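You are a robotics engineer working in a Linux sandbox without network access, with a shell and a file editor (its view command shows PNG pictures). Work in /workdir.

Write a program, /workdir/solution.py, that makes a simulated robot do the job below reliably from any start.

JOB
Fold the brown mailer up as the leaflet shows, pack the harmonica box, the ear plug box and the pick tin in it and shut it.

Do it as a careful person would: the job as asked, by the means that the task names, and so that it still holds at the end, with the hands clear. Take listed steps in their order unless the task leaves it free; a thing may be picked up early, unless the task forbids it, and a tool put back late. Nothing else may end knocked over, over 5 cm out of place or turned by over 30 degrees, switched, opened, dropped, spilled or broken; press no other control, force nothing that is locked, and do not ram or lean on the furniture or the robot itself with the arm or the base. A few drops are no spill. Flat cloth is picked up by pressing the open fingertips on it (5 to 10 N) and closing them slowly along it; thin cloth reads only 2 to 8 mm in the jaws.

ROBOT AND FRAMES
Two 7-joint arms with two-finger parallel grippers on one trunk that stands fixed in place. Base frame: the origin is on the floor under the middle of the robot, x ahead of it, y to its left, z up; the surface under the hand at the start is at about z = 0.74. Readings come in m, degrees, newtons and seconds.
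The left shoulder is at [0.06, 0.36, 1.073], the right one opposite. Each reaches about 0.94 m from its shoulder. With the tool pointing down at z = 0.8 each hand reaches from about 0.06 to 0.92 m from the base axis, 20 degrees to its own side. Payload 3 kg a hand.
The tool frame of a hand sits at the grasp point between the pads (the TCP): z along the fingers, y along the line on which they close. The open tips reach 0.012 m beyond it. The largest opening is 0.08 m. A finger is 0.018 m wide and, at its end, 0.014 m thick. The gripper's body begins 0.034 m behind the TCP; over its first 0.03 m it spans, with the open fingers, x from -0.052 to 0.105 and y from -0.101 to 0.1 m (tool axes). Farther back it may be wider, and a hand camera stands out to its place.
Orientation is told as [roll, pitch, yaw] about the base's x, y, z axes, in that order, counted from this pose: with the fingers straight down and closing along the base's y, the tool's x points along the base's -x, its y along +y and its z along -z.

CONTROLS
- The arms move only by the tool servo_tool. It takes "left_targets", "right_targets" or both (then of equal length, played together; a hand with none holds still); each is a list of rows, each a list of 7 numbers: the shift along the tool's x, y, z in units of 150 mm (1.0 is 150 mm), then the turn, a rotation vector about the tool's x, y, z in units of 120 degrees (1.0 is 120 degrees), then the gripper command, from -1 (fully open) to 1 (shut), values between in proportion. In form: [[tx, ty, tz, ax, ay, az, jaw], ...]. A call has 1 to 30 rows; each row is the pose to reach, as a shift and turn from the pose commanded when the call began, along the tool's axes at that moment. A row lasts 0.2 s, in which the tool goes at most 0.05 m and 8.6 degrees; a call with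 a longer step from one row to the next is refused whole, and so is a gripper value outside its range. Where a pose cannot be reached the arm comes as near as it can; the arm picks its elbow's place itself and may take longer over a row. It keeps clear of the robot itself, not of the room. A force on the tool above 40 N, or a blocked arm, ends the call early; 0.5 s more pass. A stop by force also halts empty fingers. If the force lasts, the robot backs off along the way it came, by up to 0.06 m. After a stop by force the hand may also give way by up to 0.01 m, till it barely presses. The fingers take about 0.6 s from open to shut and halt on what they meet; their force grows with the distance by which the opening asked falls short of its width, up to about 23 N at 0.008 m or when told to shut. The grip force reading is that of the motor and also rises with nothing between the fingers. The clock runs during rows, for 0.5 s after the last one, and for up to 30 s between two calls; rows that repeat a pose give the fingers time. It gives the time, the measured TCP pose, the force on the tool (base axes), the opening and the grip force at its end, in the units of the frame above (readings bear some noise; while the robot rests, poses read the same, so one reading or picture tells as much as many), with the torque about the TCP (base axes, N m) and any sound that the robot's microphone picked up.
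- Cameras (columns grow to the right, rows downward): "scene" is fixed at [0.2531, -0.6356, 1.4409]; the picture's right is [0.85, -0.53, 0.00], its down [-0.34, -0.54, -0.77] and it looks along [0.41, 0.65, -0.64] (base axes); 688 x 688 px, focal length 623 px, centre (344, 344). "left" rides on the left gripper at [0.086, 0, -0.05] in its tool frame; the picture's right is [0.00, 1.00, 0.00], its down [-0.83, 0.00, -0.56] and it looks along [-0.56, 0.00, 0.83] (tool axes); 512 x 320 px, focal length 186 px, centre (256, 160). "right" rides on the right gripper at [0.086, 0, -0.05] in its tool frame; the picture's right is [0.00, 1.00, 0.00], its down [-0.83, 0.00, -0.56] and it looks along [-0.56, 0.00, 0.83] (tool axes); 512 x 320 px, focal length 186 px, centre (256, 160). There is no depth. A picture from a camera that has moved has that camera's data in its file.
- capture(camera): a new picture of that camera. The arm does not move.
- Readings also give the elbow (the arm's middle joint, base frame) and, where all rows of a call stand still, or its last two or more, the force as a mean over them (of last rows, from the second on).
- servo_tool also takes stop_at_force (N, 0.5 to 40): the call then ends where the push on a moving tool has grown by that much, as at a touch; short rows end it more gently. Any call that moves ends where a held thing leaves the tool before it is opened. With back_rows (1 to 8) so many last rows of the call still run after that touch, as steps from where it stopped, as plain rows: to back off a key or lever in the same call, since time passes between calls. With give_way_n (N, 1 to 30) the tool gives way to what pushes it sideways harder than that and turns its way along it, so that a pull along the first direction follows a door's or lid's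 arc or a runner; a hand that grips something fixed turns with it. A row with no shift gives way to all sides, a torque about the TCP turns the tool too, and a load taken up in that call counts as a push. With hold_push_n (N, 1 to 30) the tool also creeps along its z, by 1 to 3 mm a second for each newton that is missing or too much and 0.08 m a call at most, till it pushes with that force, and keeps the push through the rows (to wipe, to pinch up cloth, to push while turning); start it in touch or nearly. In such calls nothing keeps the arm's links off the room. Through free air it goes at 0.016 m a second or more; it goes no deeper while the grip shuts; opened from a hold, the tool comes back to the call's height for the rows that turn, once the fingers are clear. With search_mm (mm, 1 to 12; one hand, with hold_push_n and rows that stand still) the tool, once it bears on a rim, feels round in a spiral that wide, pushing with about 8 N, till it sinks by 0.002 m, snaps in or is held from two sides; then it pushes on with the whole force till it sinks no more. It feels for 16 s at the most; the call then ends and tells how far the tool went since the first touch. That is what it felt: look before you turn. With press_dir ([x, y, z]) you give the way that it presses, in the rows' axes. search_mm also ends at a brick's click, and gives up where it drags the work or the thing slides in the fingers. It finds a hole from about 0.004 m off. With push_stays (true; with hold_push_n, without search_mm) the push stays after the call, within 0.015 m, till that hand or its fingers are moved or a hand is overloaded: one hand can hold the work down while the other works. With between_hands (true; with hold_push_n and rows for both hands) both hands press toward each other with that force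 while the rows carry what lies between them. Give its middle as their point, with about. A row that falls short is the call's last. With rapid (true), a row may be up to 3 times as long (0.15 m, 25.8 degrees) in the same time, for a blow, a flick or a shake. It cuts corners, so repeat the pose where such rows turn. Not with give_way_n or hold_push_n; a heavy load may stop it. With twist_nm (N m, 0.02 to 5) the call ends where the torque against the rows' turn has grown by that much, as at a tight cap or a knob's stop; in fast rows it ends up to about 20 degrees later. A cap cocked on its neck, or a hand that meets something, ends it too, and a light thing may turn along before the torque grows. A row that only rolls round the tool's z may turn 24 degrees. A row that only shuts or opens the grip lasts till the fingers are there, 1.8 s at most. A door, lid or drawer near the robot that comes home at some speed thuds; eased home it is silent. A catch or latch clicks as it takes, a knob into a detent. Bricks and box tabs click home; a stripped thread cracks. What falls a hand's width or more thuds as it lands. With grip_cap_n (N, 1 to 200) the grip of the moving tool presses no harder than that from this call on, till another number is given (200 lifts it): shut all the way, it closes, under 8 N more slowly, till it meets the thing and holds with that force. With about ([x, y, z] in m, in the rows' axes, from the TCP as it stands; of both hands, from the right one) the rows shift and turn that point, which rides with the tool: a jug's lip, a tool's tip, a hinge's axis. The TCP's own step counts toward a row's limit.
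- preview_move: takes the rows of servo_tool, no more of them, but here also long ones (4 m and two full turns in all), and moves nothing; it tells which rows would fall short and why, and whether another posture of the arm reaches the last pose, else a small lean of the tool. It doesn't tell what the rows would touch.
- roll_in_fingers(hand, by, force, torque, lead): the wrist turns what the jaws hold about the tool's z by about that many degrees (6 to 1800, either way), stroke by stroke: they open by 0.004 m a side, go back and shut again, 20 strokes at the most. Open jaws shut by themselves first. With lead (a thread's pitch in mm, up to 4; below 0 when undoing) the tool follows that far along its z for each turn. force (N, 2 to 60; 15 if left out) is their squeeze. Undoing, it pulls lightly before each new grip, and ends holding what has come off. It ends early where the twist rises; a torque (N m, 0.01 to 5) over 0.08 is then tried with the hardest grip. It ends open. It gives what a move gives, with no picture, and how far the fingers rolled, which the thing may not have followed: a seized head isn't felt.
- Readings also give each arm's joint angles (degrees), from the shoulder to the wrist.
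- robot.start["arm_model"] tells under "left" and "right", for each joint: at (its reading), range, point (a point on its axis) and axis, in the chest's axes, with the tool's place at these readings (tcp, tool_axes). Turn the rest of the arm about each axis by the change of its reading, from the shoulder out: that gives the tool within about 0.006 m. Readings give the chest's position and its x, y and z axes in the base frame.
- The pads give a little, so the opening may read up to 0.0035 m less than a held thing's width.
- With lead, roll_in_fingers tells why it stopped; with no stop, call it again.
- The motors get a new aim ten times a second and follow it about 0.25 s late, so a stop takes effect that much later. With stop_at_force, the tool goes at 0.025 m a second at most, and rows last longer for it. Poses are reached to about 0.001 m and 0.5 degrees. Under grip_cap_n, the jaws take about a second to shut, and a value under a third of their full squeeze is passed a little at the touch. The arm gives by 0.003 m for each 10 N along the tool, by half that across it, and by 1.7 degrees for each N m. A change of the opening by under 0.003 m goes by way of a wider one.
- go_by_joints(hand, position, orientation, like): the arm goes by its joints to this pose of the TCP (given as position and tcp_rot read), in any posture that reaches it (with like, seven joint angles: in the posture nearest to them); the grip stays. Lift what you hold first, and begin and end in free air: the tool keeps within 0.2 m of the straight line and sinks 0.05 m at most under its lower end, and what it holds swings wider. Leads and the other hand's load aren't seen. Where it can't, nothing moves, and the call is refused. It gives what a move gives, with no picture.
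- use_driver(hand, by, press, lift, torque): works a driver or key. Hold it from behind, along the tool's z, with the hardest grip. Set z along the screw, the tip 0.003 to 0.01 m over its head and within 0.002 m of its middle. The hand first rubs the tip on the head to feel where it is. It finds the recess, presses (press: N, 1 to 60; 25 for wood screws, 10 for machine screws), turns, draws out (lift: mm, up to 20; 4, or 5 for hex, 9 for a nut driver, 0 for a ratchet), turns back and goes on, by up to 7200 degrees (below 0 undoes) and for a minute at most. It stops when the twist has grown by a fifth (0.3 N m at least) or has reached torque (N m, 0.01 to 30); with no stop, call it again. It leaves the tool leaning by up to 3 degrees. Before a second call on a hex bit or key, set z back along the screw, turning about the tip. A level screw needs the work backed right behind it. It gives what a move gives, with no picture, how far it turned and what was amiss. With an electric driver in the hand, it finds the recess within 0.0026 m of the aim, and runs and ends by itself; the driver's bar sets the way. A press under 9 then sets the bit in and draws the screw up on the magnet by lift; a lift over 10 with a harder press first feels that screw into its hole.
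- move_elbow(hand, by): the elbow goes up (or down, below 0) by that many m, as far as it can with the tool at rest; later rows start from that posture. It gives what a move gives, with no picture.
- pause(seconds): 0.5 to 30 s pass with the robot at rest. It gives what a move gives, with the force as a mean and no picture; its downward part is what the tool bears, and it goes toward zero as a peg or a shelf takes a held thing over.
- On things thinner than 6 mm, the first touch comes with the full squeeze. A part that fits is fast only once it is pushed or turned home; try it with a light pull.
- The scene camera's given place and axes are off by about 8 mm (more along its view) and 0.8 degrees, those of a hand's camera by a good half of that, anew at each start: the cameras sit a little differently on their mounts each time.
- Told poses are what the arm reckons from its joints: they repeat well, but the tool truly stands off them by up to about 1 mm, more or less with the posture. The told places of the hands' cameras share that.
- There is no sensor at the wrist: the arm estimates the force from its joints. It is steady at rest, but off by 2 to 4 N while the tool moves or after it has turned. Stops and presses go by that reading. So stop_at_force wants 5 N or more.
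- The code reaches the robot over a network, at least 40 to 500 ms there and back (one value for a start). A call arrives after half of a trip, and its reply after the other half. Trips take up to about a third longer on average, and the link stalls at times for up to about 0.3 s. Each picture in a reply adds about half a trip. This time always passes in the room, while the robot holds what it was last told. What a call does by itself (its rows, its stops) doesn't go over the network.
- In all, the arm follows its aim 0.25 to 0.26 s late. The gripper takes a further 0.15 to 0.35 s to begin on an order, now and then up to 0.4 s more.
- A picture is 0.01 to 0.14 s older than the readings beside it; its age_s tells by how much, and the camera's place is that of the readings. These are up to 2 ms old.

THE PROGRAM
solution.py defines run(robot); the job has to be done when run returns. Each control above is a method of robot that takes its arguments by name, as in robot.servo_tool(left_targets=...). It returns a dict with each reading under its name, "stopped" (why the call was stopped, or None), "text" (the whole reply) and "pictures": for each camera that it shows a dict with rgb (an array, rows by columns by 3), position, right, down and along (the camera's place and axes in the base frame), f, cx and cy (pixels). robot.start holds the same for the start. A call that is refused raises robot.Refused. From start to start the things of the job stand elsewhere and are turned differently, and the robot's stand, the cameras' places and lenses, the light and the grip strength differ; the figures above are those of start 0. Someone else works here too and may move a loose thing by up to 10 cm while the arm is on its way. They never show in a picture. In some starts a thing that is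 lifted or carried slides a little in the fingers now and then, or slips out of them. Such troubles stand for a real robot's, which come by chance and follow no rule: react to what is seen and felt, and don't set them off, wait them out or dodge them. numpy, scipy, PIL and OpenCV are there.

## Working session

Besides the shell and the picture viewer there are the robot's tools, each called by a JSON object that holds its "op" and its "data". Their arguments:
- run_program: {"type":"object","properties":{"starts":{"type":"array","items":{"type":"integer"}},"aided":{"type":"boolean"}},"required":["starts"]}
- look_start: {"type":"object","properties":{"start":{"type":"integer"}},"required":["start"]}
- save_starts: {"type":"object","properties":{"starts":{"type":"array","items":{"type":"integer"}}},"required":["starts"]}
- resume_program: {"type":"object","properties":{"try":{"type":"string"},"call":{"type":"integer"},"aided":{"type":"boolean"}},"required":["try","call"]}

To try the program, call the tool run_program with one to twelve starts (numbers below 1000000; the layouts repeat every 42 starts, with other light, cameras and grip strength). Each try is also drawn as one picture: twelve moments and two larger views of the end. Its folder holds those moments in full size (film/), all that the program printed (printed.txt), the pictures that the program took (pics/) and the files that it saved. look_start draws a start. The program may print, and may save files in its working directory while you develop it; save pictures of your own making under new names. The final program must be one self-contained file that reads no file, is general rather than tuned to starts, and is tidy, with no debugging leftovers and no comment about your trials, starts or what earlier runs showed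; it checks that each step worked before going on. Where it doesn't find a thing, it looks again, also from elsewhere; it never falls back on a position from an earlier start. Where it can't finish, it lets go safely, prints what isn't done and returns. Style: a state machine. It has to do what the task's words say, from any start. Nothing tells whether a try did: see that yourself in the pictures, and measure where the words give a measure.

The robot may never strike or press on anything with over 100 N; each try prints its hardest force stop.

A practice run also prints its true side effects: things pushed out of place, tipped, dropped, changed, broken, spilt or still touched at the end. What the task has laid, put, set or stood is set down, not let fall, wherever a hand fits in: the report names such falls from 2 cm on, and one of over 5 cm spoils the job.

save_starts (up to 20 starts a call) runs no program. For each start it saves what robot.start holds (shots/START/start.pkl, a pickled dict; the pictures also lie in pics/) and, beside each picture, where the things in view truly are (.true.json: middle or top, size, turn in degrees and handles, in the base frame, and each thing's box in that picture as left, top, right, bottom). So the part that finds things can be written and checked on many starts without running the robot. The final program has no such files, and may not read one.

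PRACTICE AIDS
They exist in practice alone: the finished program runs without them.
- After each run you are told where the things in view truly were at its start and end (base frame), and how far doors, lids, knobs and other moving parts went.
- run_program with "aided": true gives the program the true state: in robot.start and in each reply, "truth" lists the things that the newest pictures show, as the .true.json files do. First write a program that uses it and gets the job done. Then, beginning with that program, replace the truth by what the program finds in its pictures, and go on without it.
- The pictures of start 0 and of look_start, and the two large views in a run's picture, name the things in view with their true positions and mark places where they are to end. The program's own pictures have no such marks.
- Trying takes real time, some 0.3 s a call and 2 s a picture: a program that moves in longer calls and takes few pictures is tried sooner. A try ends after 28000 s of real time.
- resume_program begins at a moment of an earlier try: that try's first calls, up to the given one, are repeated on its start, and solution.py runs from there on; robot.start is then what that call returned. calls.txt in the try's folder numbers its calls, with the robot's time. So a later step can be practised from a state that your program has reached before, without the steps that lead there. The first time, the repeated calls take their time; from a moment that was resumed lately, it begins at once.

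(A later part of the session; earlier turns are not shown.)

```bash
cd /workdir && echo == 48;  awk '/^-- 7/{p=1} /^-- 9/{p=0} /^-- 13/{p=1} p' runs/056_start48/log.txt | cut -c1-150; echo == 73; tail -12 runs/056_start73/log.txt | cut -c1-330; awk '/^-- wall_r/{p=1} /^-- wing/{p=0} p' runs/054_start10/log.txt | tail -13| cut -c1-170
```

```text
== 48
-- 7 raise the back wall #47
  7.1 #48 t=128 L0 r3 
  7.2 #49 t=133 L0 r3 FW=74 BW=38 | 491 160 -1 7
  7.3 #50 t=136 l0 R50 FW=68 | 488 157 -2 6
  7.4 #51 t=139 l0 R56  | 486 156 -2 4
  7.5 #52 t=142 l0 R56[-2 -2 23]  | 481 155 -1 3
  loc #54 q=0.34/478 v2 0.8s moved -8 -8 0 err 2.0 -0.0 2.0
  7.6 #55 t=149 L0 r56 BW=101 LID=4 TF=-6 | 446 149 10 0 NOTE stopped in row 21 (right hand): the force on the tool passed its limit at 40 N 
  7.7 #56 t=153 L0 R56[-1 -2 23] 
  7.8 #57 t=157 l0 r56[-1 -2 23] 
  7.9 #58 t=162 L0 r56[-2 -3 23] BW=61
  7.10 #61 t=166 L0 r56[-2 -3 22] LID=1
  7.11 #63 t=169 L0 r56[-1 -2 23] 
  loc #63 q=0.52/1340 v3 10.4s moved -36 -6 9 err 1.2 -0.1 0.0
  meas BW=60 (53/106) true 61
-- 8 set the back wall #63
  8.1 #64 t=186 L0 r56[-2 -3 22] 
  8.2 #65 t=189 L0 r56[-1 -2 21] 
  8.3 #66 t=195 L0[8 8 23] r56[-2 -2 21] BW=145 LBE=-16 RBE=-16 | 445 149 10 0
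  8.4 #67 t=203 l0[4 4 10] r56[-1 -2 22] FW=63 BW=152 LBE=-44 RBE=-44
  8.5 #68 t=209 L0 r56[-1 -3 22] BW=90 LBE=-20 RBE=-20
  loc #70 q=0.52/339 v2 0.2s moved -2 2 0 err 0.0 1.7 0.5
  meas BW=92 (22/29) true 90
-- 13 straighten the back wall #115
  13.1 #116 t=351 L0 r3[-1 -1 10] 
  13.2 #117 t=354 L0 r3[-1 -4 10] BW=91 | 449 148 10 0
  13.3 #118 t=358 L0 r3[1 -4 9] 
  13.4 #119 t=361 L0 r3[0 -4 9] 
  loc #121 q=0.42/585 v2 0.2s moved -1 1 0 err 0.5 2.1 0.6
  meas BW=91 (15/30) true 91
-- 14 roll in the left wall #121
  14.1 #122 t=365 l0 R3[0 -3 9] 
  14.2 #123 t=366 l0 R3[0 -3 9] 
  14.3 #124 t=367 L0 r3[1 -3 9] 
  14.4 #125 t=370 L0 r3[0 -2 8] 
  14.5 #126 t=372 l0 R3 FW=82 BW=88 RO=11 RT=3 | 447 145 11 16
  14.6 #127 t=374 L0 r3 LT=-4 LI=-4 | 448 142 11 15
  14.7 #128 t=377 l0 R3[-1 -6 11] FW=87 LO=15 LT=10 LI=10 RO=0 | 448 148 11 0
  14.8 #129 t=382 L34 r3[-2 -3 10] BW=85 LBE=88 LO=82 | 448 148 10 0
  14.9 #130 t=383 l34 R3[-2 -3 11] FW=90
  loc #132 q=0.39/625 v2 1.0s moved -2 -1 0 err -0.2 1.3 0.9
  meas LO=82 (37/72) true 82
  14.10 #133 t=392 L34 r3[-3 -1 9] LO=90 LT=97 LI=26 | 448 149 11 0
  14.11 #134 t=396 L21 r3[-1 -3 10] LI=64 | 447 149 11 0
  14.12 #135 t=402 L9[-0 1 -8] r3[-2 -4 12] LT=70 LI=110 | 447 152 11 2
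  14.13 #136 t=404 L14 r3[-1 -2 11]  | 447 151 11 1
  14.14 #137 t=406 L14 r3[-2 -2 11] LI=102 | 448 150 11 0
  14.15 #138 t=408 L9[-2 3 10] r3[-1 -4 10] LI=109 | 448 149 11 0
  14.16 #139 t=409 L9[-5 5 24] r3[-1 -3 10] 
  14.17 #140 t=411 L9[-7 6 30] r3[-0 -2 9] LT=81 LI=99 NOTE heard: click
  14.18 #141 t=414 L30 r3[0 -3 10] LT=86 LI=93
-- 15 roll in the right wall #141
  15.1 #142 t=416 l30 R3[-1 -4 10]  | 448 149 11 1
  15.2 #143 t=419 L30 r3[0 -3 8] FW=87 | 448 150 11 0
  loc #145 q=0.46/462 v2 0.3s moved 0 1 0 err -0.0 0.3 0.2
  meas FW=87 (52/88) true 86
  15.3 #146 t=424 L50 r3[-1 -1 11] 
  15.4 #147 t=428 L3 r3[1 0 8]  | 448 149 11 0
  15.5 #148 t=432 l3 R50  | 449 150 11 0
  15.6 #149 t=433 L3[0 -1 16] r50 
  15.7 #150 t=437 l3[1 -0 16] R50 
  15.8 #151 t=440 l3[0 -0 15] R0 
  15.9 #152 t=442 L3 r0  | 447 154 11 16
  15.10 #153 t=444 l3 R0 RT=-1 | 447 156 11 15
  15.11 #154 t=447 L3[2 0 15] r0 RO=14 RT=12 RI=11 | 449 151 11 0
  15.12 #155 t=451 l3[1 -0 17] R34 RO=6 | 449 150 11 0
  15.13 #156 t=453 L3[-0 -0 18] r34 FW=89
  loc #158 q=0.41/444 v2 0.8s moved 4 4 0 err 3.0 3.8 0.6
  meas RO=5 (31/47) true 6
  AGAIN roll in the right wall False
-- 15 roll in the right wall #158
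  15.14 #159 t=457 L3[1 -1 18] r34  | 449 150 11 3
  15.15 #160 t=459 L3[1 -0 16] r34  | 449 150 11 2
  15.16 #161 t=461 l3[2 -1 15] R34  | 449 150 11 1
  15.17 #162 t=463 l3[1 -0 16] R0 RT=22 RI=2
  15.18 #163 t=466 L3 r0 FW=86 | 447 155 11 15
  15.19 #164 t=468 l3 R0 RO=-2 RT=55 RI=13 | 445 162 11 8
  15.20 #165 t=470 L3[-1 4 16] r0 RT=33 RI=5 | 448 152 12 0
  15.21 #166 t=475 l3[-1 4 16] R34 RFE=85 RO=60 RT=50 RI=11 | 449 152 11 0
  15.22 #167 t=476 L3[-2 3 17] r34 FW=90
  loc #169 q=0.41/450 v2 0.7s moved -0 1 0 err 2.6 3.4 0.6
  meas RO=90 (24/69) true 60
  RESCUE angle
  AGAIN roll in the right wall False
Stopped at "roll in the right wall": it did not work in 2 tries.
Not done: roll in the right wall, fold the right wing, fold the left wing, open the lid, turn the box, pack the ear plug box, pack the pick tin, pack 
  15.23 #170 t=483 L50 r34  | 448 157 11 0
  15.24 #171 t=487 L60 r34 RFE=82 RO=30 RT=26 RI=3 | 438 238 10 0
  15.25 #172 t=491 l60 R44 
END FW=89 BW=85 LID=0 TF=-6 LFE=89 LBE=89 LW=-1 LO=90 LT=85 LI=95 RFE=82 RBE=84 RW=-1 RO=30 RT=26 RI=3
== 73
  4.2 #32 t=67 l50[-1 7 19] R3 
  4.3 #33 t=69 L50 r3  | 488 138 112 0
  4.4 #34 t=72 L50 r3  | 487 139 112 0
  4.5 #35 t=78 l50[-2 7 0] R3  | 499 300 45 0
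  loc #37 q=0.50/910 v2 0.3s moved -1 -0 0 err -1.6 -0.2 0.1
  4.6 #38 t=81 l50[-3 7 -0] R50 
  4.7 #39 t=83 l50[-2 7 -0] R50  NOTE right hand OOR: row 2 (row 2: the arm would meet the other arm; short by 0.03 m and 0.0 degrees)
Stopped at "turn the blank to the robot": a pose is out of reach.
Not done: turn the blank to the robot, slide the blank into place, crease the back wall, raise the back wall, set the back wall, fold the right front ear, fold the right back ear, fold the left front ear, fold the left back ear, straighten the back wall, roll in the left wall, roll in the right wall, fold the right wing, fold th
  4.8 #40 t=86 L60[-2 7 -0] r50 
  4.9 #41 t=87 l60[-2 8 -0] R60  NOTE right hand OOR: row 4 (row 4: the arm would meet the other arm; short by 0.01 m and 0.0 degrees)
END FW=66 BW=-0 LID=0 LFE=-0 LBE=0 LW=0 LO=0 LT=-0 LI=-0 RFE=0 RBE=0 RW=0 RO=0 RT=-0 RI=-0
193 loc t=348 :: RBE=88 | 495 260 741 y-1 t0  
194 rolled t=354 R e[-0.4 1.5 2.7] F[1 0 3] w35 :: RO=90 RT=99 RI=18 | 496 260 741 y-1 t0  
NOTE 195 ['stopped in row 16 (right hand): the held thing left the tool; the commanded pose is now the measured one']
196 down t=360 R e[0.6 -0.6 -0.1] F[0 3 -0] w20 :: RT=95 RI=68 | 496 259 742 y-1 t0  
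197 wedge t=365 R e[-0.2 -0.6 -2.5] F[1 4 -6] w9 :: RT=70 RI=110 | 496 256 745 y-1 t2  
198 loose t=366 R e[0.3 -1.0 -0.3] F[0 0 -1] w13 :: RT=77 RI=102 | 496 259 744 y-1 t1  
NOTE 200 ['heard: click']
200 pinch t=369 R e[0.4 -0.1 1.0] F[1 4 1] w9 :: RT=81 RI=99 | 496 259 742 y-1 t0  
201 z26 t=370 R e[0.4 -0.2 4.7] F[0 3 9] w9 ::  | 497 259 741 y-1 t0  
202 z23 t=371 R e[0.5 -0.1 7.7] F[-4 1 16] w9 ::  | 497 259 741 y-1 t0  
203 z21 t=372 R e[0.6 -0.1 9.6] F[-4 -0 20] w9 ::  | 497 259 741 y-1 t0  
204 z19.5 t=373 R e[0.6 -0.0 11.1] F[-4 -1 22] w9 ::  | 497 260 741 y-1 t0  
205 locked t=374 R e[0.5 -0.1 1.6] F[1 4 4] w9 ::  | 497 260 741 y-1 t0  
```

```bash
cd /workdir && ls && wc -l src/* dev/*.py
```

```text
dev
pics
runs
shots
solution.py
src
start0
tmp
v
    86 src/a_head.py
   124 src/b_blank.py
   136 src/c_vision.py
    86 src/d_search.py
   204 src/e_arms.py
   106 src/f_eyes.py
    94 src/g_plan.py
   455 src/h_job.py
   210 src/i_pack.py
   124 dev/base.py
    96 dev/dbg.py
    24 dev/e1.py
    44 dev/e10.py
    22 dev/e11.py
    27 dev/e12.py
    17 dev/e13.py
    28 dev/e14.py
    10 dev/e15.py
    10 dev/e16.py
    12 dev/e17.py
    21 dev/e18.py
    20 dev/e19.py
    35 dev/e2.py
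     7 dev/e20.py
     9 dev/e21.py
    14 dev/e22.py
    21 dev/e23.py
    20 dev/e3.py
    71 dev/e4.py
    34 dev/e5.py
    12 dev/e6.py
    48 dev/e7.py
    14 dev/e8.py
    71 dev/e9.py
    25 dev/fitik.py
    81 dev/j.py
    61 dev/k.py
    17 dev/lay.py
    18 dev/ls.py
   236 dev/m.py
   236 dev/m055.py
     8 dev/pics.py
   256 dev/sim.py
    20 dev/sumlog.py
    18 dev/sweep.py
    35 dev/sweep2.py
    35 dev/tools.py
    76 dev/vsim.py
    46 dev/vt.py
  3480 total
```

```bash
cd /workdir && cat src/a_head.py src/b_blank.py
```

```text
"""Fold the brown mailer, pack the three things in it and shut it.

Lengths are in mm and angles in degrees.  The mailer's own frame lies on the table under the
middle of its floor: X points to the lid, Y to the left.  A side is +1 (left) or -1 (right).
"""
import re
from collections import Counter, namedtuple
from contextlib import suppress
from functools import partial
from itertools import cycle

import cv2
import numpy as np
from scipy.optimize import least_squares
from scipy.spatial.transform import Rotation

TABLE = 740.0
HANDS = ('left', 'right')
LEFT, RIGHT = 1, -1
DOWN = np.diag([-1.0, 1.0, -1.0])       # tool axes with the fingers straight down
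TIP = np.array([0.0, 0.0, 12.0])        # middle of the fingertips in the tool frame


# ---------------------------------------------------------------- geometry

def sind(a):
    return np.sin(np.radians(a))


def cosd(a):
    return np.cos(np.radians(a))


def unit(a):
    return np.array([cosd(a), sind(a)])


def wrap(a, middle=0.0, period=360.0):
    return (a - middle + period / 2) % period - period / 2 + middle


def turn_by(vector):
    return cv2.Rodrigues(np.radians(np.asarray(vector, float)))[0]


def turn_of(matrix):
    return Rotation.from_matrix(matrix).as_rotvec(degrees=True)


def rx(a):
    return turn_by((a, 0, 0))


def ry(a):
    return turn_by((0, a, 0))


def rz(a):
    return turn_by((0, 0, a))


def span(a, b, step):
    """Values from a to b, both included, at most step apart."""
    return np.linspace(a, b, 2 + int(abs(b - a) / step))


def corners(low, high):
    return np.array([(x, y, z) for x in (low[0], high[0]) for y in (low[1], high[1])
                     for z in (low[2], high[2])], float)


def hand_on(side):
    return 'left' if side == LEFT else 'right'


def hand_boxes(gap):
    """The hand as boxes (low and high corner) in its tool frame; the first four are fingers."""
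    g = gap / 2
    return np.array([
        [(-9, g, -7), (9, g + 14, 12)], [(-9, -g - 14, -7), (9, -g, 12)],
        [(-11, g + 5, -36), (11, g + 26, -7)], [(-11, -g - 26, -36), (11, -g - 5, -7)],
        [(-24, -103, -108), (24, 103, -34)],        # body
        [(-52, -16, -86), (-24, 16, -45)],          # block behind the body
        [(67, -14, -69), (105, 14, -31)],           # camera
        [(-44, -44, -290), (44, 44, -108)]], float)  # last link


# ---------------------------------------------------------------- the mailer

Panel = namedtuple('Panel', 'parent crease outline')


def both_halves(half):
    return half + [(x, -y) for x, y in half[::-1]]


def blank_panels():
    """The flat blank.  A panel folds up by a right-handed turn about its crease."""
    panels = {
        'floor': Panel(None, None, both_halves([(-49, 88.2), (49, 88.2)])),
        'front': Panel('floor', [(-49, -84.8), (-49, 84.8)], both_halves(
            [(-111.3, 3), (-116, 9.3), (-122.1, 11), (-122.1, 84.8), (-49, 84.8)])),
        'back': Panel('floor', [(49, 84.8), (49, -84.8)],
                      both_halves([(49, 84.8), (122.1, 84.8)])),
        'lid': Panel('back', [(122.1, 77.2), (122.1, -77.2)],
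                     both_halves([(122.1, 77.2), (216.6, 77.2)])),
        'flap': Panel('lid', [(216.6, 72), (216.6, -72)],
                      both_halves([(216.6, 72), (257, 72), (267, 70), (275, 65), (280, 57),
                                   (282, 47)]))}
    ear = [(52.5, 84.8), (52.5, 125), (56, 129), (104, 129), (118.4, 104), (119.5, 84.8)]
    left_side = {
        'front ear': ('front', 84.8, -119.5, -52.5, [(-x, y) for x, y in ear[::-1]]),
        'back ear': ('back', 84.8, 52.5, 119.5, ear),
        'wing': ('lid', 77.2, 126, 209, [(125.5, 77.2), (132, 100), (145.5, 121), (164.5, 140.3),
                                         (186.3, 140.3), (208.3, 77.2)]),
        'outer': ('floor', 88.2, -49, 49,
                  [(-50.5, 88.2), (-50.5, 161.3), (50.5, 161.3), (50.5, 88.2)]),
        'top': ('outer', 161.3, -46, 46, [(-46, 161.3), (-46, 168.1), (46, 168.1), (46, 161.3)]),
        'inner': ('top', 168.1, -46, 46,
                  [(-46, 168.1), (-43, 238.8), (-11, 238.8), (-9, 242), (9, 242), (11, 238.8),
                   (43, 238.8), (46, 168.1)])}
    for side in (LEFT, RIGHT):
        for name, (parent, y, x0, x1, outline) in left_side.items():
            prefix = hand_on(side) + ' '
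            panels[prefix + name] = Panel(parent if parent in panels else prefix + parent,
                                          [(x0, side * y), (x1, side * y)][::side],
                                          [(px, side * py) for px, py in outline][::side])
    return panels


PANELS = blank_panels()
NAMES = list(PANELS)
SLOTS = [[(x, side * y) for x, y in ((-11, 79.2), (11, 79.2), (11, 83.6), (-11, 83.6))][::side]
         for side in (LEFT, RIGHT)]
POSE = ['x', 'y', 'yaw', 'tilt']        # tilt: the floor rocks up about its front crease


class Blank:
    """Which panel covers each spot of the flat blank, and points along its cuts and creases."""
    SCALE, BORDER = 4, 300

    def __init__(self):
        self.map = np.full((2 * self.SCALE * self.BORDER,) * 2, 255, np.uint8)
        loops = [(i, panel.outline) for i, panel in enumerate(PANELS.values())]
        for label, loop in loops + [(255, slot) for slot in SLOTS]:
            cells = np.round((np.array(loop)[:, ::-1] + self.BORDER) * self.SCALE)
            cv2.fillPoly(self.map, [cells.astype(np.int32)], label)
        rows = []
        for i, loop in loops + [(0, slot) for slot in SLOTS]:
            for a, b in zip(loop, loop[1:] + loop[:1]):
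                for p, along in self.points_on(a, b):
                    if self.panel_at(p + 0.8 * np.array([-along[1], along[0]])) == 255:
                        rows += [(i, 0, *p, z, *along, 0) for z in (-1.5, 1.5)]
        for i, panel in list(enumerate(PANELS.values()))[1:]:
            for p, along in self.points_on(*panel.crease):
                rows += [(i, 1, *p, z, *along, 0) for z in (-1.5, 1.5)]
        rows = np.array(rows)
        self.panel, self.on_crease = rows[:, 0].astype(int), rows[:, 1] > 0
        self.points, self.along = rows[:, 2:5], rows[:, 5:]
        self.across = np.cross([0, 0, 1], self.along)

    @staticmethod
    def points_on(a, b, step=5.0):
        a, b = np.array(a, float), np.array(b, float)
        length = np.linalg.norm(b - a)
        count = int(round(length / step))
        return [(a + (b - a) * (k + 0.5) / count, (b - a) / length) for k in range(count)]

    def panel_at(self, p):
        cell = np.clip(np.round((p + self.BORDER) * self.SCALE), 0, len(self.map) - 1).astype(int)
        return self.map[cell[..., 0], cell[..., 1]]

    @staticmethod
    def frames(state):
        """Turn and shift of each panel, from the flat blank to the base frame."""
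        turns = [rz(state['yaw']) @ ry(-state['tilt'])]
        shifts = [(state['x'], state['y'], TABLE + 1.5) + 49 * (turns[0] - rz(state['yaw']))[:, 0]]
        for name in NAMES[1:]:
            parent = NAMES.index(PANELS[name].parent)
            a, b = (np.array([*end, 0.0]) for end in PANELS[name].crease)
            turns.append(turns[parent] @ turn_by(np.sign(b - a) * state[name]))
            shifts.append(shifts[parent] + (turns[parent] - turns[-1]) @ a)
        return np.array(turns), np.array(shifts)

    def edges(self, state):
        """The edge points and their directions in the base frame, and which of them are sharp."""
        turns, shifts = self.frames(state)
        fold = np.array([0.0] + [state[name] for name in NAMES[1:]])[self.panel]
        half = np.clip(fold, -130, 130) / 2 * self.on_crease
        depth = self.points[:, 2] / np.where(self.points[:, 2] * half > 0, cosd(half), 1)
        flat = self.points + self.across * (depth * sind(half))[:, None]
        flat[:, 2] = depth * cosd(half)
        return (np.einsum('nij,nj->ni', turns[self.panel], flat) + shifts[self.panel],
                np.einsum('nij,nj->ni', turns[self.panel], self.along),
                ~self.on_crease | (abs(fold) > 25))

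    def hides(self, state, eye, points):
        """Which of the points the card hides from the eye."""
        hidden = np.zeros(len(points), bool)
        for i, (turn, shift) in enumerate(zip(*self.frames(state))):
            e, p = (eye - shift) @ turn, (points - shift) @ turn
            behind = p[:, 2] * e[2] < 0
            p = p[behind]
            crossing = p + (e - p) * (p[:, 2] / (p[:, 2] - e[2]))[:, None]
            hidden[behind] |= self.panel_at(crossing[:, :2]) == i
        return hidden


BLANK = Blank()
```

```bash
cd /workdir && cat src/c_vision.py src/d_search.py src/f_eyes.py
```

```text
# ---------------------------------------------------------------- seeing

MOUNT = {hand: [f'{hand} camera {k}' for k in ('x', 'y', 'z', 'rx', 'ry', 'rz')] for hand in HANDS}
MOUNT_DOUBT = {key: doubt for hand in HANDS
               for key, doubt in zip(MOUNT[hand], (3.5, 3.5, 5, 0.4, 0.4, 0.4))}
# Brightness, warmth and yellowness of a log colour, each scaled to the grain of a picture.
CHANNELS = np.float32([[15, 15, 15], [80, 0, -80], [-73, 140, -67]])
Fit = namedtuple('Fit', 'merit quality state doubt support')


class View:
    """A picture from a hand camera, with the places of both hands at that moment."""

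    def __init__(self, hand, picture, hands):
        self.hand, self.hands = hand, hands
        self.rgb = np.asarray(picture['rgb'])
        self.eye = np.array(picture['position']) * 1000
        self.axes = np.array([picture[k] for k in ('right', 'down', 'along')]).T
        self.focal, self.middle = picture['f'], np.array([picture['cx'], picture['cy']]) - 0.5
        self.size = np.array(self.rgb.shape[1::-1])
        self.colour = cv2.GaussianBlur(self.rgb.astype(np.float32), (0, 0), 0.6) + 8

    def camera(self, state):
        """Place and axes, corrected by what is known of the camera's mount."""
        fix = np.array([state[k] for k in MOUNT[self.hand]])
        return self.eye + self.axes @ fix[:3], self.axes @ turn_by(fix[3:])

    def project(self, state, points):
        eye, axes = self.camera(state)
        p = (points - eye) @ axes
        return self.middle + self.focal * p[..., :2] / np.maximum(p[..., 2:], 1e-3)

    def shows(self, state, points):
        """Which of the points lie in the picture and not behind a hand."""
        eye, axes = self.camera(state)
        pixel = self.project(state, points)
        seen = ((pixel > 4) & (pixel < self.size - 5)).all(1) & ((points - eye) @ axes[:, 2] > 25)
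        for hand, (tcp, tool, gap) in self.hands.items():
            e, ray = (eye - tcp) @ tool, (points[seen] - eye) @ tool + 1e-9
            boxes = hand_boxes(gap)[:4 if hand == self.hand else None] + [[-3], [3]]
            reach = (boxes[:, :, None] - e) / ray
            enter, leave = reach.min(1).max(2), reach.max(1).min(2)
            seen[seen] = ~((enter < leave) & (enter < 1) & (leave > 0)).any(0)
        return seen

    def steps_near(self, pixel, tangent, reach=30):
        """Sharp colour steps beside edge points: offsets in pixels, and strengths from 0 to 1."""
        normal = tangent[:, ::-1] * [-1, 1]
        offsets = np.arange(-reach - 2, reach + 3)
        grid = (pixel[:, None, None] + normal[:, None, None] * offsets[:, None, None]
                + tangent[:, None, None] * np.linspace(-3, 3, 5)[:, None]).astype(np.float32)
        patch = cv2.remap(self.colour, grid.reshape(len(pixel), -1, 2), None, cv2.INTER_LINEAR,
                          borderMode=cv2.BORDER_REPLICATE).reshape(*grid.shape[:3], 3)
        line = patch.mean(2)
        level = cv2.blur(line, (7, 1))[:, 1:-1]
        across = np.linalg.norm(((line[:, 2:] - line[:, :-2]) / level) @ CHANNELS.T, axis=2)
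        along = np.linalg.norm(((patch[:, 1:-1, -1] - patch[:, 1:-1, 0]) / level) @ CHANNELS.T,
                               axis=2) / 3
        before, here, after = across[:, :-2], across[:, 1:-1], across[:, 2:]
        floor = cv2.erode(across, np.ones((1, 7))) + 0.7 * along
        height = np.maximum(across - floor, 0)[:, 1:-1] * ((here > before) & (here >= after))
        shift = 0.5 * (after - before) / np.maximum(2 * here - before - after, 1e-3)
        rival = 0.3 * cv2.dilate(height, np.ones((1, 9))) + 2.0
        strength = height ** 2 / (height ** 2 + rival ** 2)
        best = np.argsort(-strength, axis=1)[:, :10]
        return (np.take_along_axis(offsets[2:-2] + np.clip(shift, -0.5, 0.5), best, 1),
                np.take_along_axis(strength, best, 1))


def edge_evidence(views, state, keys):
    """For each edge point in view: its panel, how the keys move it, and the steps beside it."""
    points, along, sharp = BLANK.edges(state)
    nudged = [{**state, key: state[key] + 0.1} for key in keys]
    moved = [points if 'camera' in key else BLANK.edges(other)[0]
             for key, other in zip(keys, nudged)]
    parts = [(np.zeros(0, int), np.zeros((0, len(keys))), np.zeros((0, 10)), np.zeros((0, 10)))]
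    for view in views:
        seen = sharp & view.shows(state, points)
        seen[seen] = ~BLANK.hides(state, view.camera(state)[0], points[seen])
        pixel = view.project(state, points)
        tangent = view.project(state, points + along) - pixel
        length = np.linalg.norm(tangent, axis=1, keepdims=True)
        seen &= length[:, 0] > 0.2
        if seen.any():
            pixel, tangent = pixel[seen], tangent[seen] / length[seen]
            normal = tangent[:, ::-1] * [-1, 1]
            slope = [((view.project(other, p[seen]) - pixel) * normal).sum(1) / 0.1
                     for other, p in zip(nudged, moved)]
            parts.append((BLANK.panel[seen], np.reshape(slope, (len(keys), len(pixel))).T,
                          *view.steps_near(pixel, tangent)))
    return [np.concatenate(part) for part in zip(*parts)]


def edge_support(views, state):
    """For each panel, how well a step in the pictures backs each of its edge points in view."""
    panel, _, offset, strength = edge_evidence(views, state, [])
    backed = (strength * np.exp(-0.5 * (offset / 1.2) ** 2)).max(1, initial=0)
    return {name: backed[panel == i] for i, name in enumerate(NAMES)}


def fit_mailer(views, guess, doubt):
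    """Match the model's edges to the pictures.  doubt tells how far each value may be off."""
    keys = list(doubt)
    sigma, prior = np.array([doubt[k] for k in keys]), np.array([guess[k] for k in keys])
    state, values = dict(guess), prior.copy()
    starts = np.random.default_rng(0).normal(size=(12, len(keys))) * sigma * 1.2
    starts[0] = 0
    for blur in (0.6, 0.2, 0.05):
        _, slope, offset, strength = edge_evidence(views, state, keys)
        spread = ((slope * sigma) ** 2).sum(1)
        results = []
        for step in starts:
            for width in blur * 0.7 ** np.arange(10):
                variance = (0.6 + width ** 2 * spread)[:, None]
                near = strength * np.exp(-0.5 * (offset - (slope @ step)[:, None]) ** 2 / variance)
                weight = 0.15 * near / (near.sum(1, keepdims=True) + 0.25) / variance
                normal = (slope.T * weight.sum(1)) @ slope + np.diag(sigma ** -2.0)
                step = np.linalg.solve(normal, slope.T @ (weight * offset).sum(1)
                                       + (prior - values) / sigma ** 2)
            score = near.max(1, initial=0).sum() - (((values + step - prior) / sigma) ** 2).sum()
            results.append((score, step, normal))
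        _, step, normal = max(results, key=lambda result: result[0])
        values += step
        state.update(zip(keys, values))
        starts = starts[:4] * 0.4
    support = edge_support(views, state)
    backed = np.concatenate(list(support.values()))
    return Fit((backed - 0.25).sum(), backed.sum() / (len(backed) + 20), state,
               dict(zip(keys, np.sqrt(np.diag(np.linalg.inv(normal))))), support)


def best_of(fits):
    return max(fits, key=lambda fit: fit.merit)


CELL = 4.0
GRID_X, GRID_Y = np.arange(60, 1200, CELL), np.arange(-560, 760, CELL)
Thing = namedtuple('Thing', 'size bevel hues')
THINGS = {'ear plug box': Thing((68, 48, 18), 0, [(100, 175)]),
          'pick tin': Thing((61, 37, 17), 4, [(-15, 12), (-15, 14)]),
          'harmonica box': Thing((106, 32, 22), 0, [(205, 255), (213, 255), (217, 255)])}


def yellow_slopes(views, state):
    """A map of the table plane, seen from above: the way in which it gets more like the wood."""
    ground = np.stack(np.meshgrid(GRID_X, GRID_Y, [TABLE + 1.5], indexing='ij'), -1)[:, :, 0]
    total, count = 0.0, 0.0
    for view in views:
        pixel = view.project(state, ground).astype(np.float32)
        yellow = np.log(cv2.remap(view.colour, pixel, None, cv2.INTER_LINEAR) + 1) @ CHANNELS[2]
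        slope = np.dstack(np.gradient(cv2.GaussianBlur(yellow, (0, 0), 1.2)))
        seen = view.shows(state, ground[::3, ::3].reshape(-1, 3)).reshape(len(GRID_X[::3]), -1)
        seen = cv2.erode(cv2.resize(seen.astype(np.float32), yellow.shape[::-1]), np.ones((5, 5)))
        total += seen[..., None] * slope / (np.linalg.norm(slope, axis=2, keepdims=True) + 0.4)
        count += seen[..., None]
    return (total / np.maximum(count, 1)).astype(np.float32)


def blank_candidates(slopes, count=3):
    """The poses at which the flat blank's outline suits the map best."""
    half = 72
    cells = np.stack(np.meshgrid(*[np.arange(-half, half + 1) * CELL] * 2, indexing='ij'), -1)
    found = []
    for yaw in range(-120, 240, 4):
        card = BLANK.panel_at(cells @ rz(yaw)[:2, :2]) < 255
        outward = -np.dstack(np.gradient(cv2.GaussianBlur(card.astype(np.float32), (0, 0), 1.5)))
        _, score, _, (j, i) = cv2.minMaxLoc(cv2.matchTemplate(slopes, outward, cv2.TM_CCORR))
        found.append((score, {'x': GRID_X[i + half], 'y': GRID_Y[j + half], 'yaw': float(yaw)}))
    peaks = [b for a, b, c in zip(found[-1:] + found, found, found[1:] + found)
             if a[0] < b[0] >= c[0]]
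    return [pose for _, pose in sorted(peaks, key=lambda peak: -peak[0])[:count]]


def table_corner(slopes, state):
    """Where the table's front edge (x) and its left edge (y) run, around the mailer."""
    rise = slopes[:, GRID_Y < state['y'] + 200, 0].sum(1)
    front = GRID_X[np.argmax(rise * (GRID_X < state['x']))]
    fall = -slopes[(GRID_X > front) & (GRID_X < front + 550), :, 1].sum(0)
    return np.array([front, GRID_Y[np.argmax(fall * (GRID_Y > state['y']))]])


def thing_corners(name, pose, base=0.0):
    (length, width, height), bevel, _ = THINGS[name]
    box = np.vstack([corners((-x, -y, 0), (x, y, height))
                     for x, y in np.array([length, width]) / 2 - np.eye(2) * bevel])
    return box @ rz(pose[2]).T + (pose[0], pose[1], TABLE + base)


def find_thing(view, state, name, base=0.0):
    """x, y and yaw of a thing that lies flat at that height, from the outline of its colour."""
    length, width, height = THINGS[name].size
    hue, saturation, _ = cv2.split(cv2.cvtColor(view.colour - 8, cv2.COLOR_RGB2HSV))
    ways = unit(np.arange(0, 360, 10))
    eye, axes = view.camera(state)
    best, least = None, 0.06
    for low, high in THINGS[name].hues:
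        mask = ((wrap(hue, 120) > low) & (wrap(hue, 120) < high) & (saturation > 0.2))
        mask = cv2.morphologyEx(mask.astype(np.uint8), cv2.MORPH_CLOSE, np.ones((5, 5)))
        for contour in cv2.findContours(mask, cv2.RETR_EXTERNAL, cv2.CHAIN_APPROX_SIMPLE)[0]:
            hull = cv2.convexHull(contour)[:, 0]
            rays = np.c_[(hull - view.middle) / view.focal, np.ones(len(hull))] @ axes.T
            if cv2.contourArea(hull) < 150 or rays[:, 2].max() > -0.1:
                continue
            top = eye + rays * (TABLE + base + 0.7 * height - eye[2]) / rays[:, 2:]
            middle, sides, angle = cv2.minAreaRect(top[:, :2].astype(np.float32))
            if not (0.7 < max(sides) / length < 1.6 and 0.7 < min(sides) / width < 2.2):
                continue
            extent = (hull @ ways).max(0)

            def misfit(pose):
                pixel = view.project(state, thing_corners(name, pose, base))
                gaps = (pixel @ ways).max(0) - extent
                return gaps - np.clip(gaps.mean(), 0, 2.5)      # colour ends short of the edge

            fit = least_squares(misfit, [*middle, angle + 90 * (sides[1] > sides[0])], method='lm')
            error = np.sqrt(np.mean(fit.fun ** 2) / cv2.contourArea(hull))
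            if error < least:
                best, least = fit.x, error
    return best


# ---------------------------------------------------------------- keeping track

GOOD_FIT, FAIR_FIT = 0.42, 0.32
RIGHT_REST = Way(np.array([450.0, -150.0, 1030.0]), rz(90) @ DOWN, 80)
ELBOW_IN = [-48, -45, 70, 139, 45, 68, -96]     # lets the right hand lean far out for folding
ELBOW_UP = [29, -15, 0, 142, 0, 53, -62]


class Eyes:
    """What is known of the mailer's place and folds, of the table and of the three things."""

    def __init__(self, arms):
        self.arms = arms
        self.state = dict.fromkeys(POSE + NAMES[1:] + list(MOUNT_DOUBT), 0.0)
        self.views, self.things, self.table_corner = [], {}, None

    @property
    def frame(self):
        return Frame(*(self.state[key] for key in POSE[:3]))

    def look(self, **ways):
        """Move these hands and take a picture with each."""
        self.arms.move({hand: [way] for hand, way in ways.items()}, free=True)
        return [self.arms.view(hand) for hand in ways]

    def survey(self, eye):
        """Find the flat blank from high above, then calibrate both cameras on it."""
        views = self.look(left=camera_at(eye, ry(24) @ DOWN, gap=80), right=RIGHT_REST)
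        slopes = yellow_slopes(views, self.state)
        doubt = {'x': 6, 'y': 6, 'yaw': 2.5, **MOUNT_DOUBT}
        fit = best_of(fit_mailer(views, {**self.state, **pose}, doubt)
                      for pose in blank_candidates(slopes))
        if fit.quality < FAIR_FIT:
            return False
        pose = {key: fit.state[key] for key in POSE}
        middle = np.array([pose['x'], pose['y'], TABLE])
        views += self.look(left=camera_at(middle + (-20, 110, 190), ry(26) @ DOWN),
                           right=camera_at(middle + (-50, -220, 150), rz(90) @ DOWN))
        views += self.look(left=camera_at(middle + (90, 110, 200), ry(-10) @ rz(-179) @ DOWN))
        fit = fit_mailer(views, {**self.state, **pose}, doubt)
        if fit.quality < FAIR_FIT:
            return False
        self.state = fit.state
        self.table_corner = table_corner(slopes, self.state)
        self.note_things(views[:2])
        return True

    def note_things(self, views):
        for view in views:
            for name in THINGS:
                pose = find_thing(view, self.state, name)
                if pose is not None:
                    self.things[name] = pose

    def search(self, doubt, spreads):
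        """The best fit around the expected pose, from starts that lie farther and farther off."""
        chance, fits = np.random.default_rng(0), []
        for spread in spreads:
            start = self.frame.pose + chance.uniform(-1, 1, 3) * (spread, spread, spread / 6)
            fits.append(fit_mailer(self.views, {**self.state, **dict(zip(POSE, start))}, doubt))
            if len(fits) > 1 and best_of(fits).quality > GOOD_FIT:
                break
        return best_of(fits)

    def locate(self, expected=None, spare=()):
        """Find the mailer, with these folds about as expected.  Spare hands may rise to see it."""
        expected = expected or {}
        self.state.update(expected)
        doubt = {name: 3 for name in ('front', 'back', 'lid', 'flap') if self.state[name]}
        doubt.update(dict.fromkeys(expected, 6), x=4, y=4, yaw=1.5)
        self.views = [self.arms.view(hand) for hand in HANDS]
        fit = self.search(doubt, np.linspace(0, 24, 7))
        if fit.quality < FAIR_FIT:
            for hand in spare:
                back = self.arms.aim[hand]
                self.views += self.look(**{hand: Way(back.place + (0, 0, 70))})
                self.arms.go(hand, back._replace(step=20), free=True)
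            fit = self.search(doubt, np.linspace(0, 1, 120) ** 0.5 * 110)
        if fit.quality < FAIR_FIT:
            raise Trouble('the mailer is not to be seen')
        self.state.update({key: fit.state[key] for key in POSE[:3] + list(expected)})
        return fit

    def measure(self, panel, expected, least, spare=()):
        """The angle of a fold that should be as expected, but may have sprung back to least."""
        fit = self.locate({panel: expected}, spare)
        starts = [fit.state[panel], *span(least, expected, 20)]
        fit = best_of(fit_mailer(self.views, {**fit.state, panel: start}, {panel: 7})
                      for start in starts)
        self.state[panel] = fit.state[panel]
        return self.state[panel]

    def find(self, name):
        """Look for a thing on the table: first where it was last seen, then all over."""
        spots = [self.things[name][:2]] if name in self.things else []
        spots += [self.table_corner + offset for offset in ((150, -480), (120, -300), (120, -650))]
        for spot, height in zip(spots, [230] * (name in self.things) + [330] * 3):
            eye = (min(spot[0], self.table_corner[0] + 280), spot[1] - 90, TABLE + height)
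            view, = self.look(right=camera_at(eye, rz(90) @ DOWN, gap=80))
            self.things.pop(name, None)
            self.note_things([view])
            if name in self.things:
                return self.things[name]
        raise Trouble(f'the {name} is not to be seen')
```

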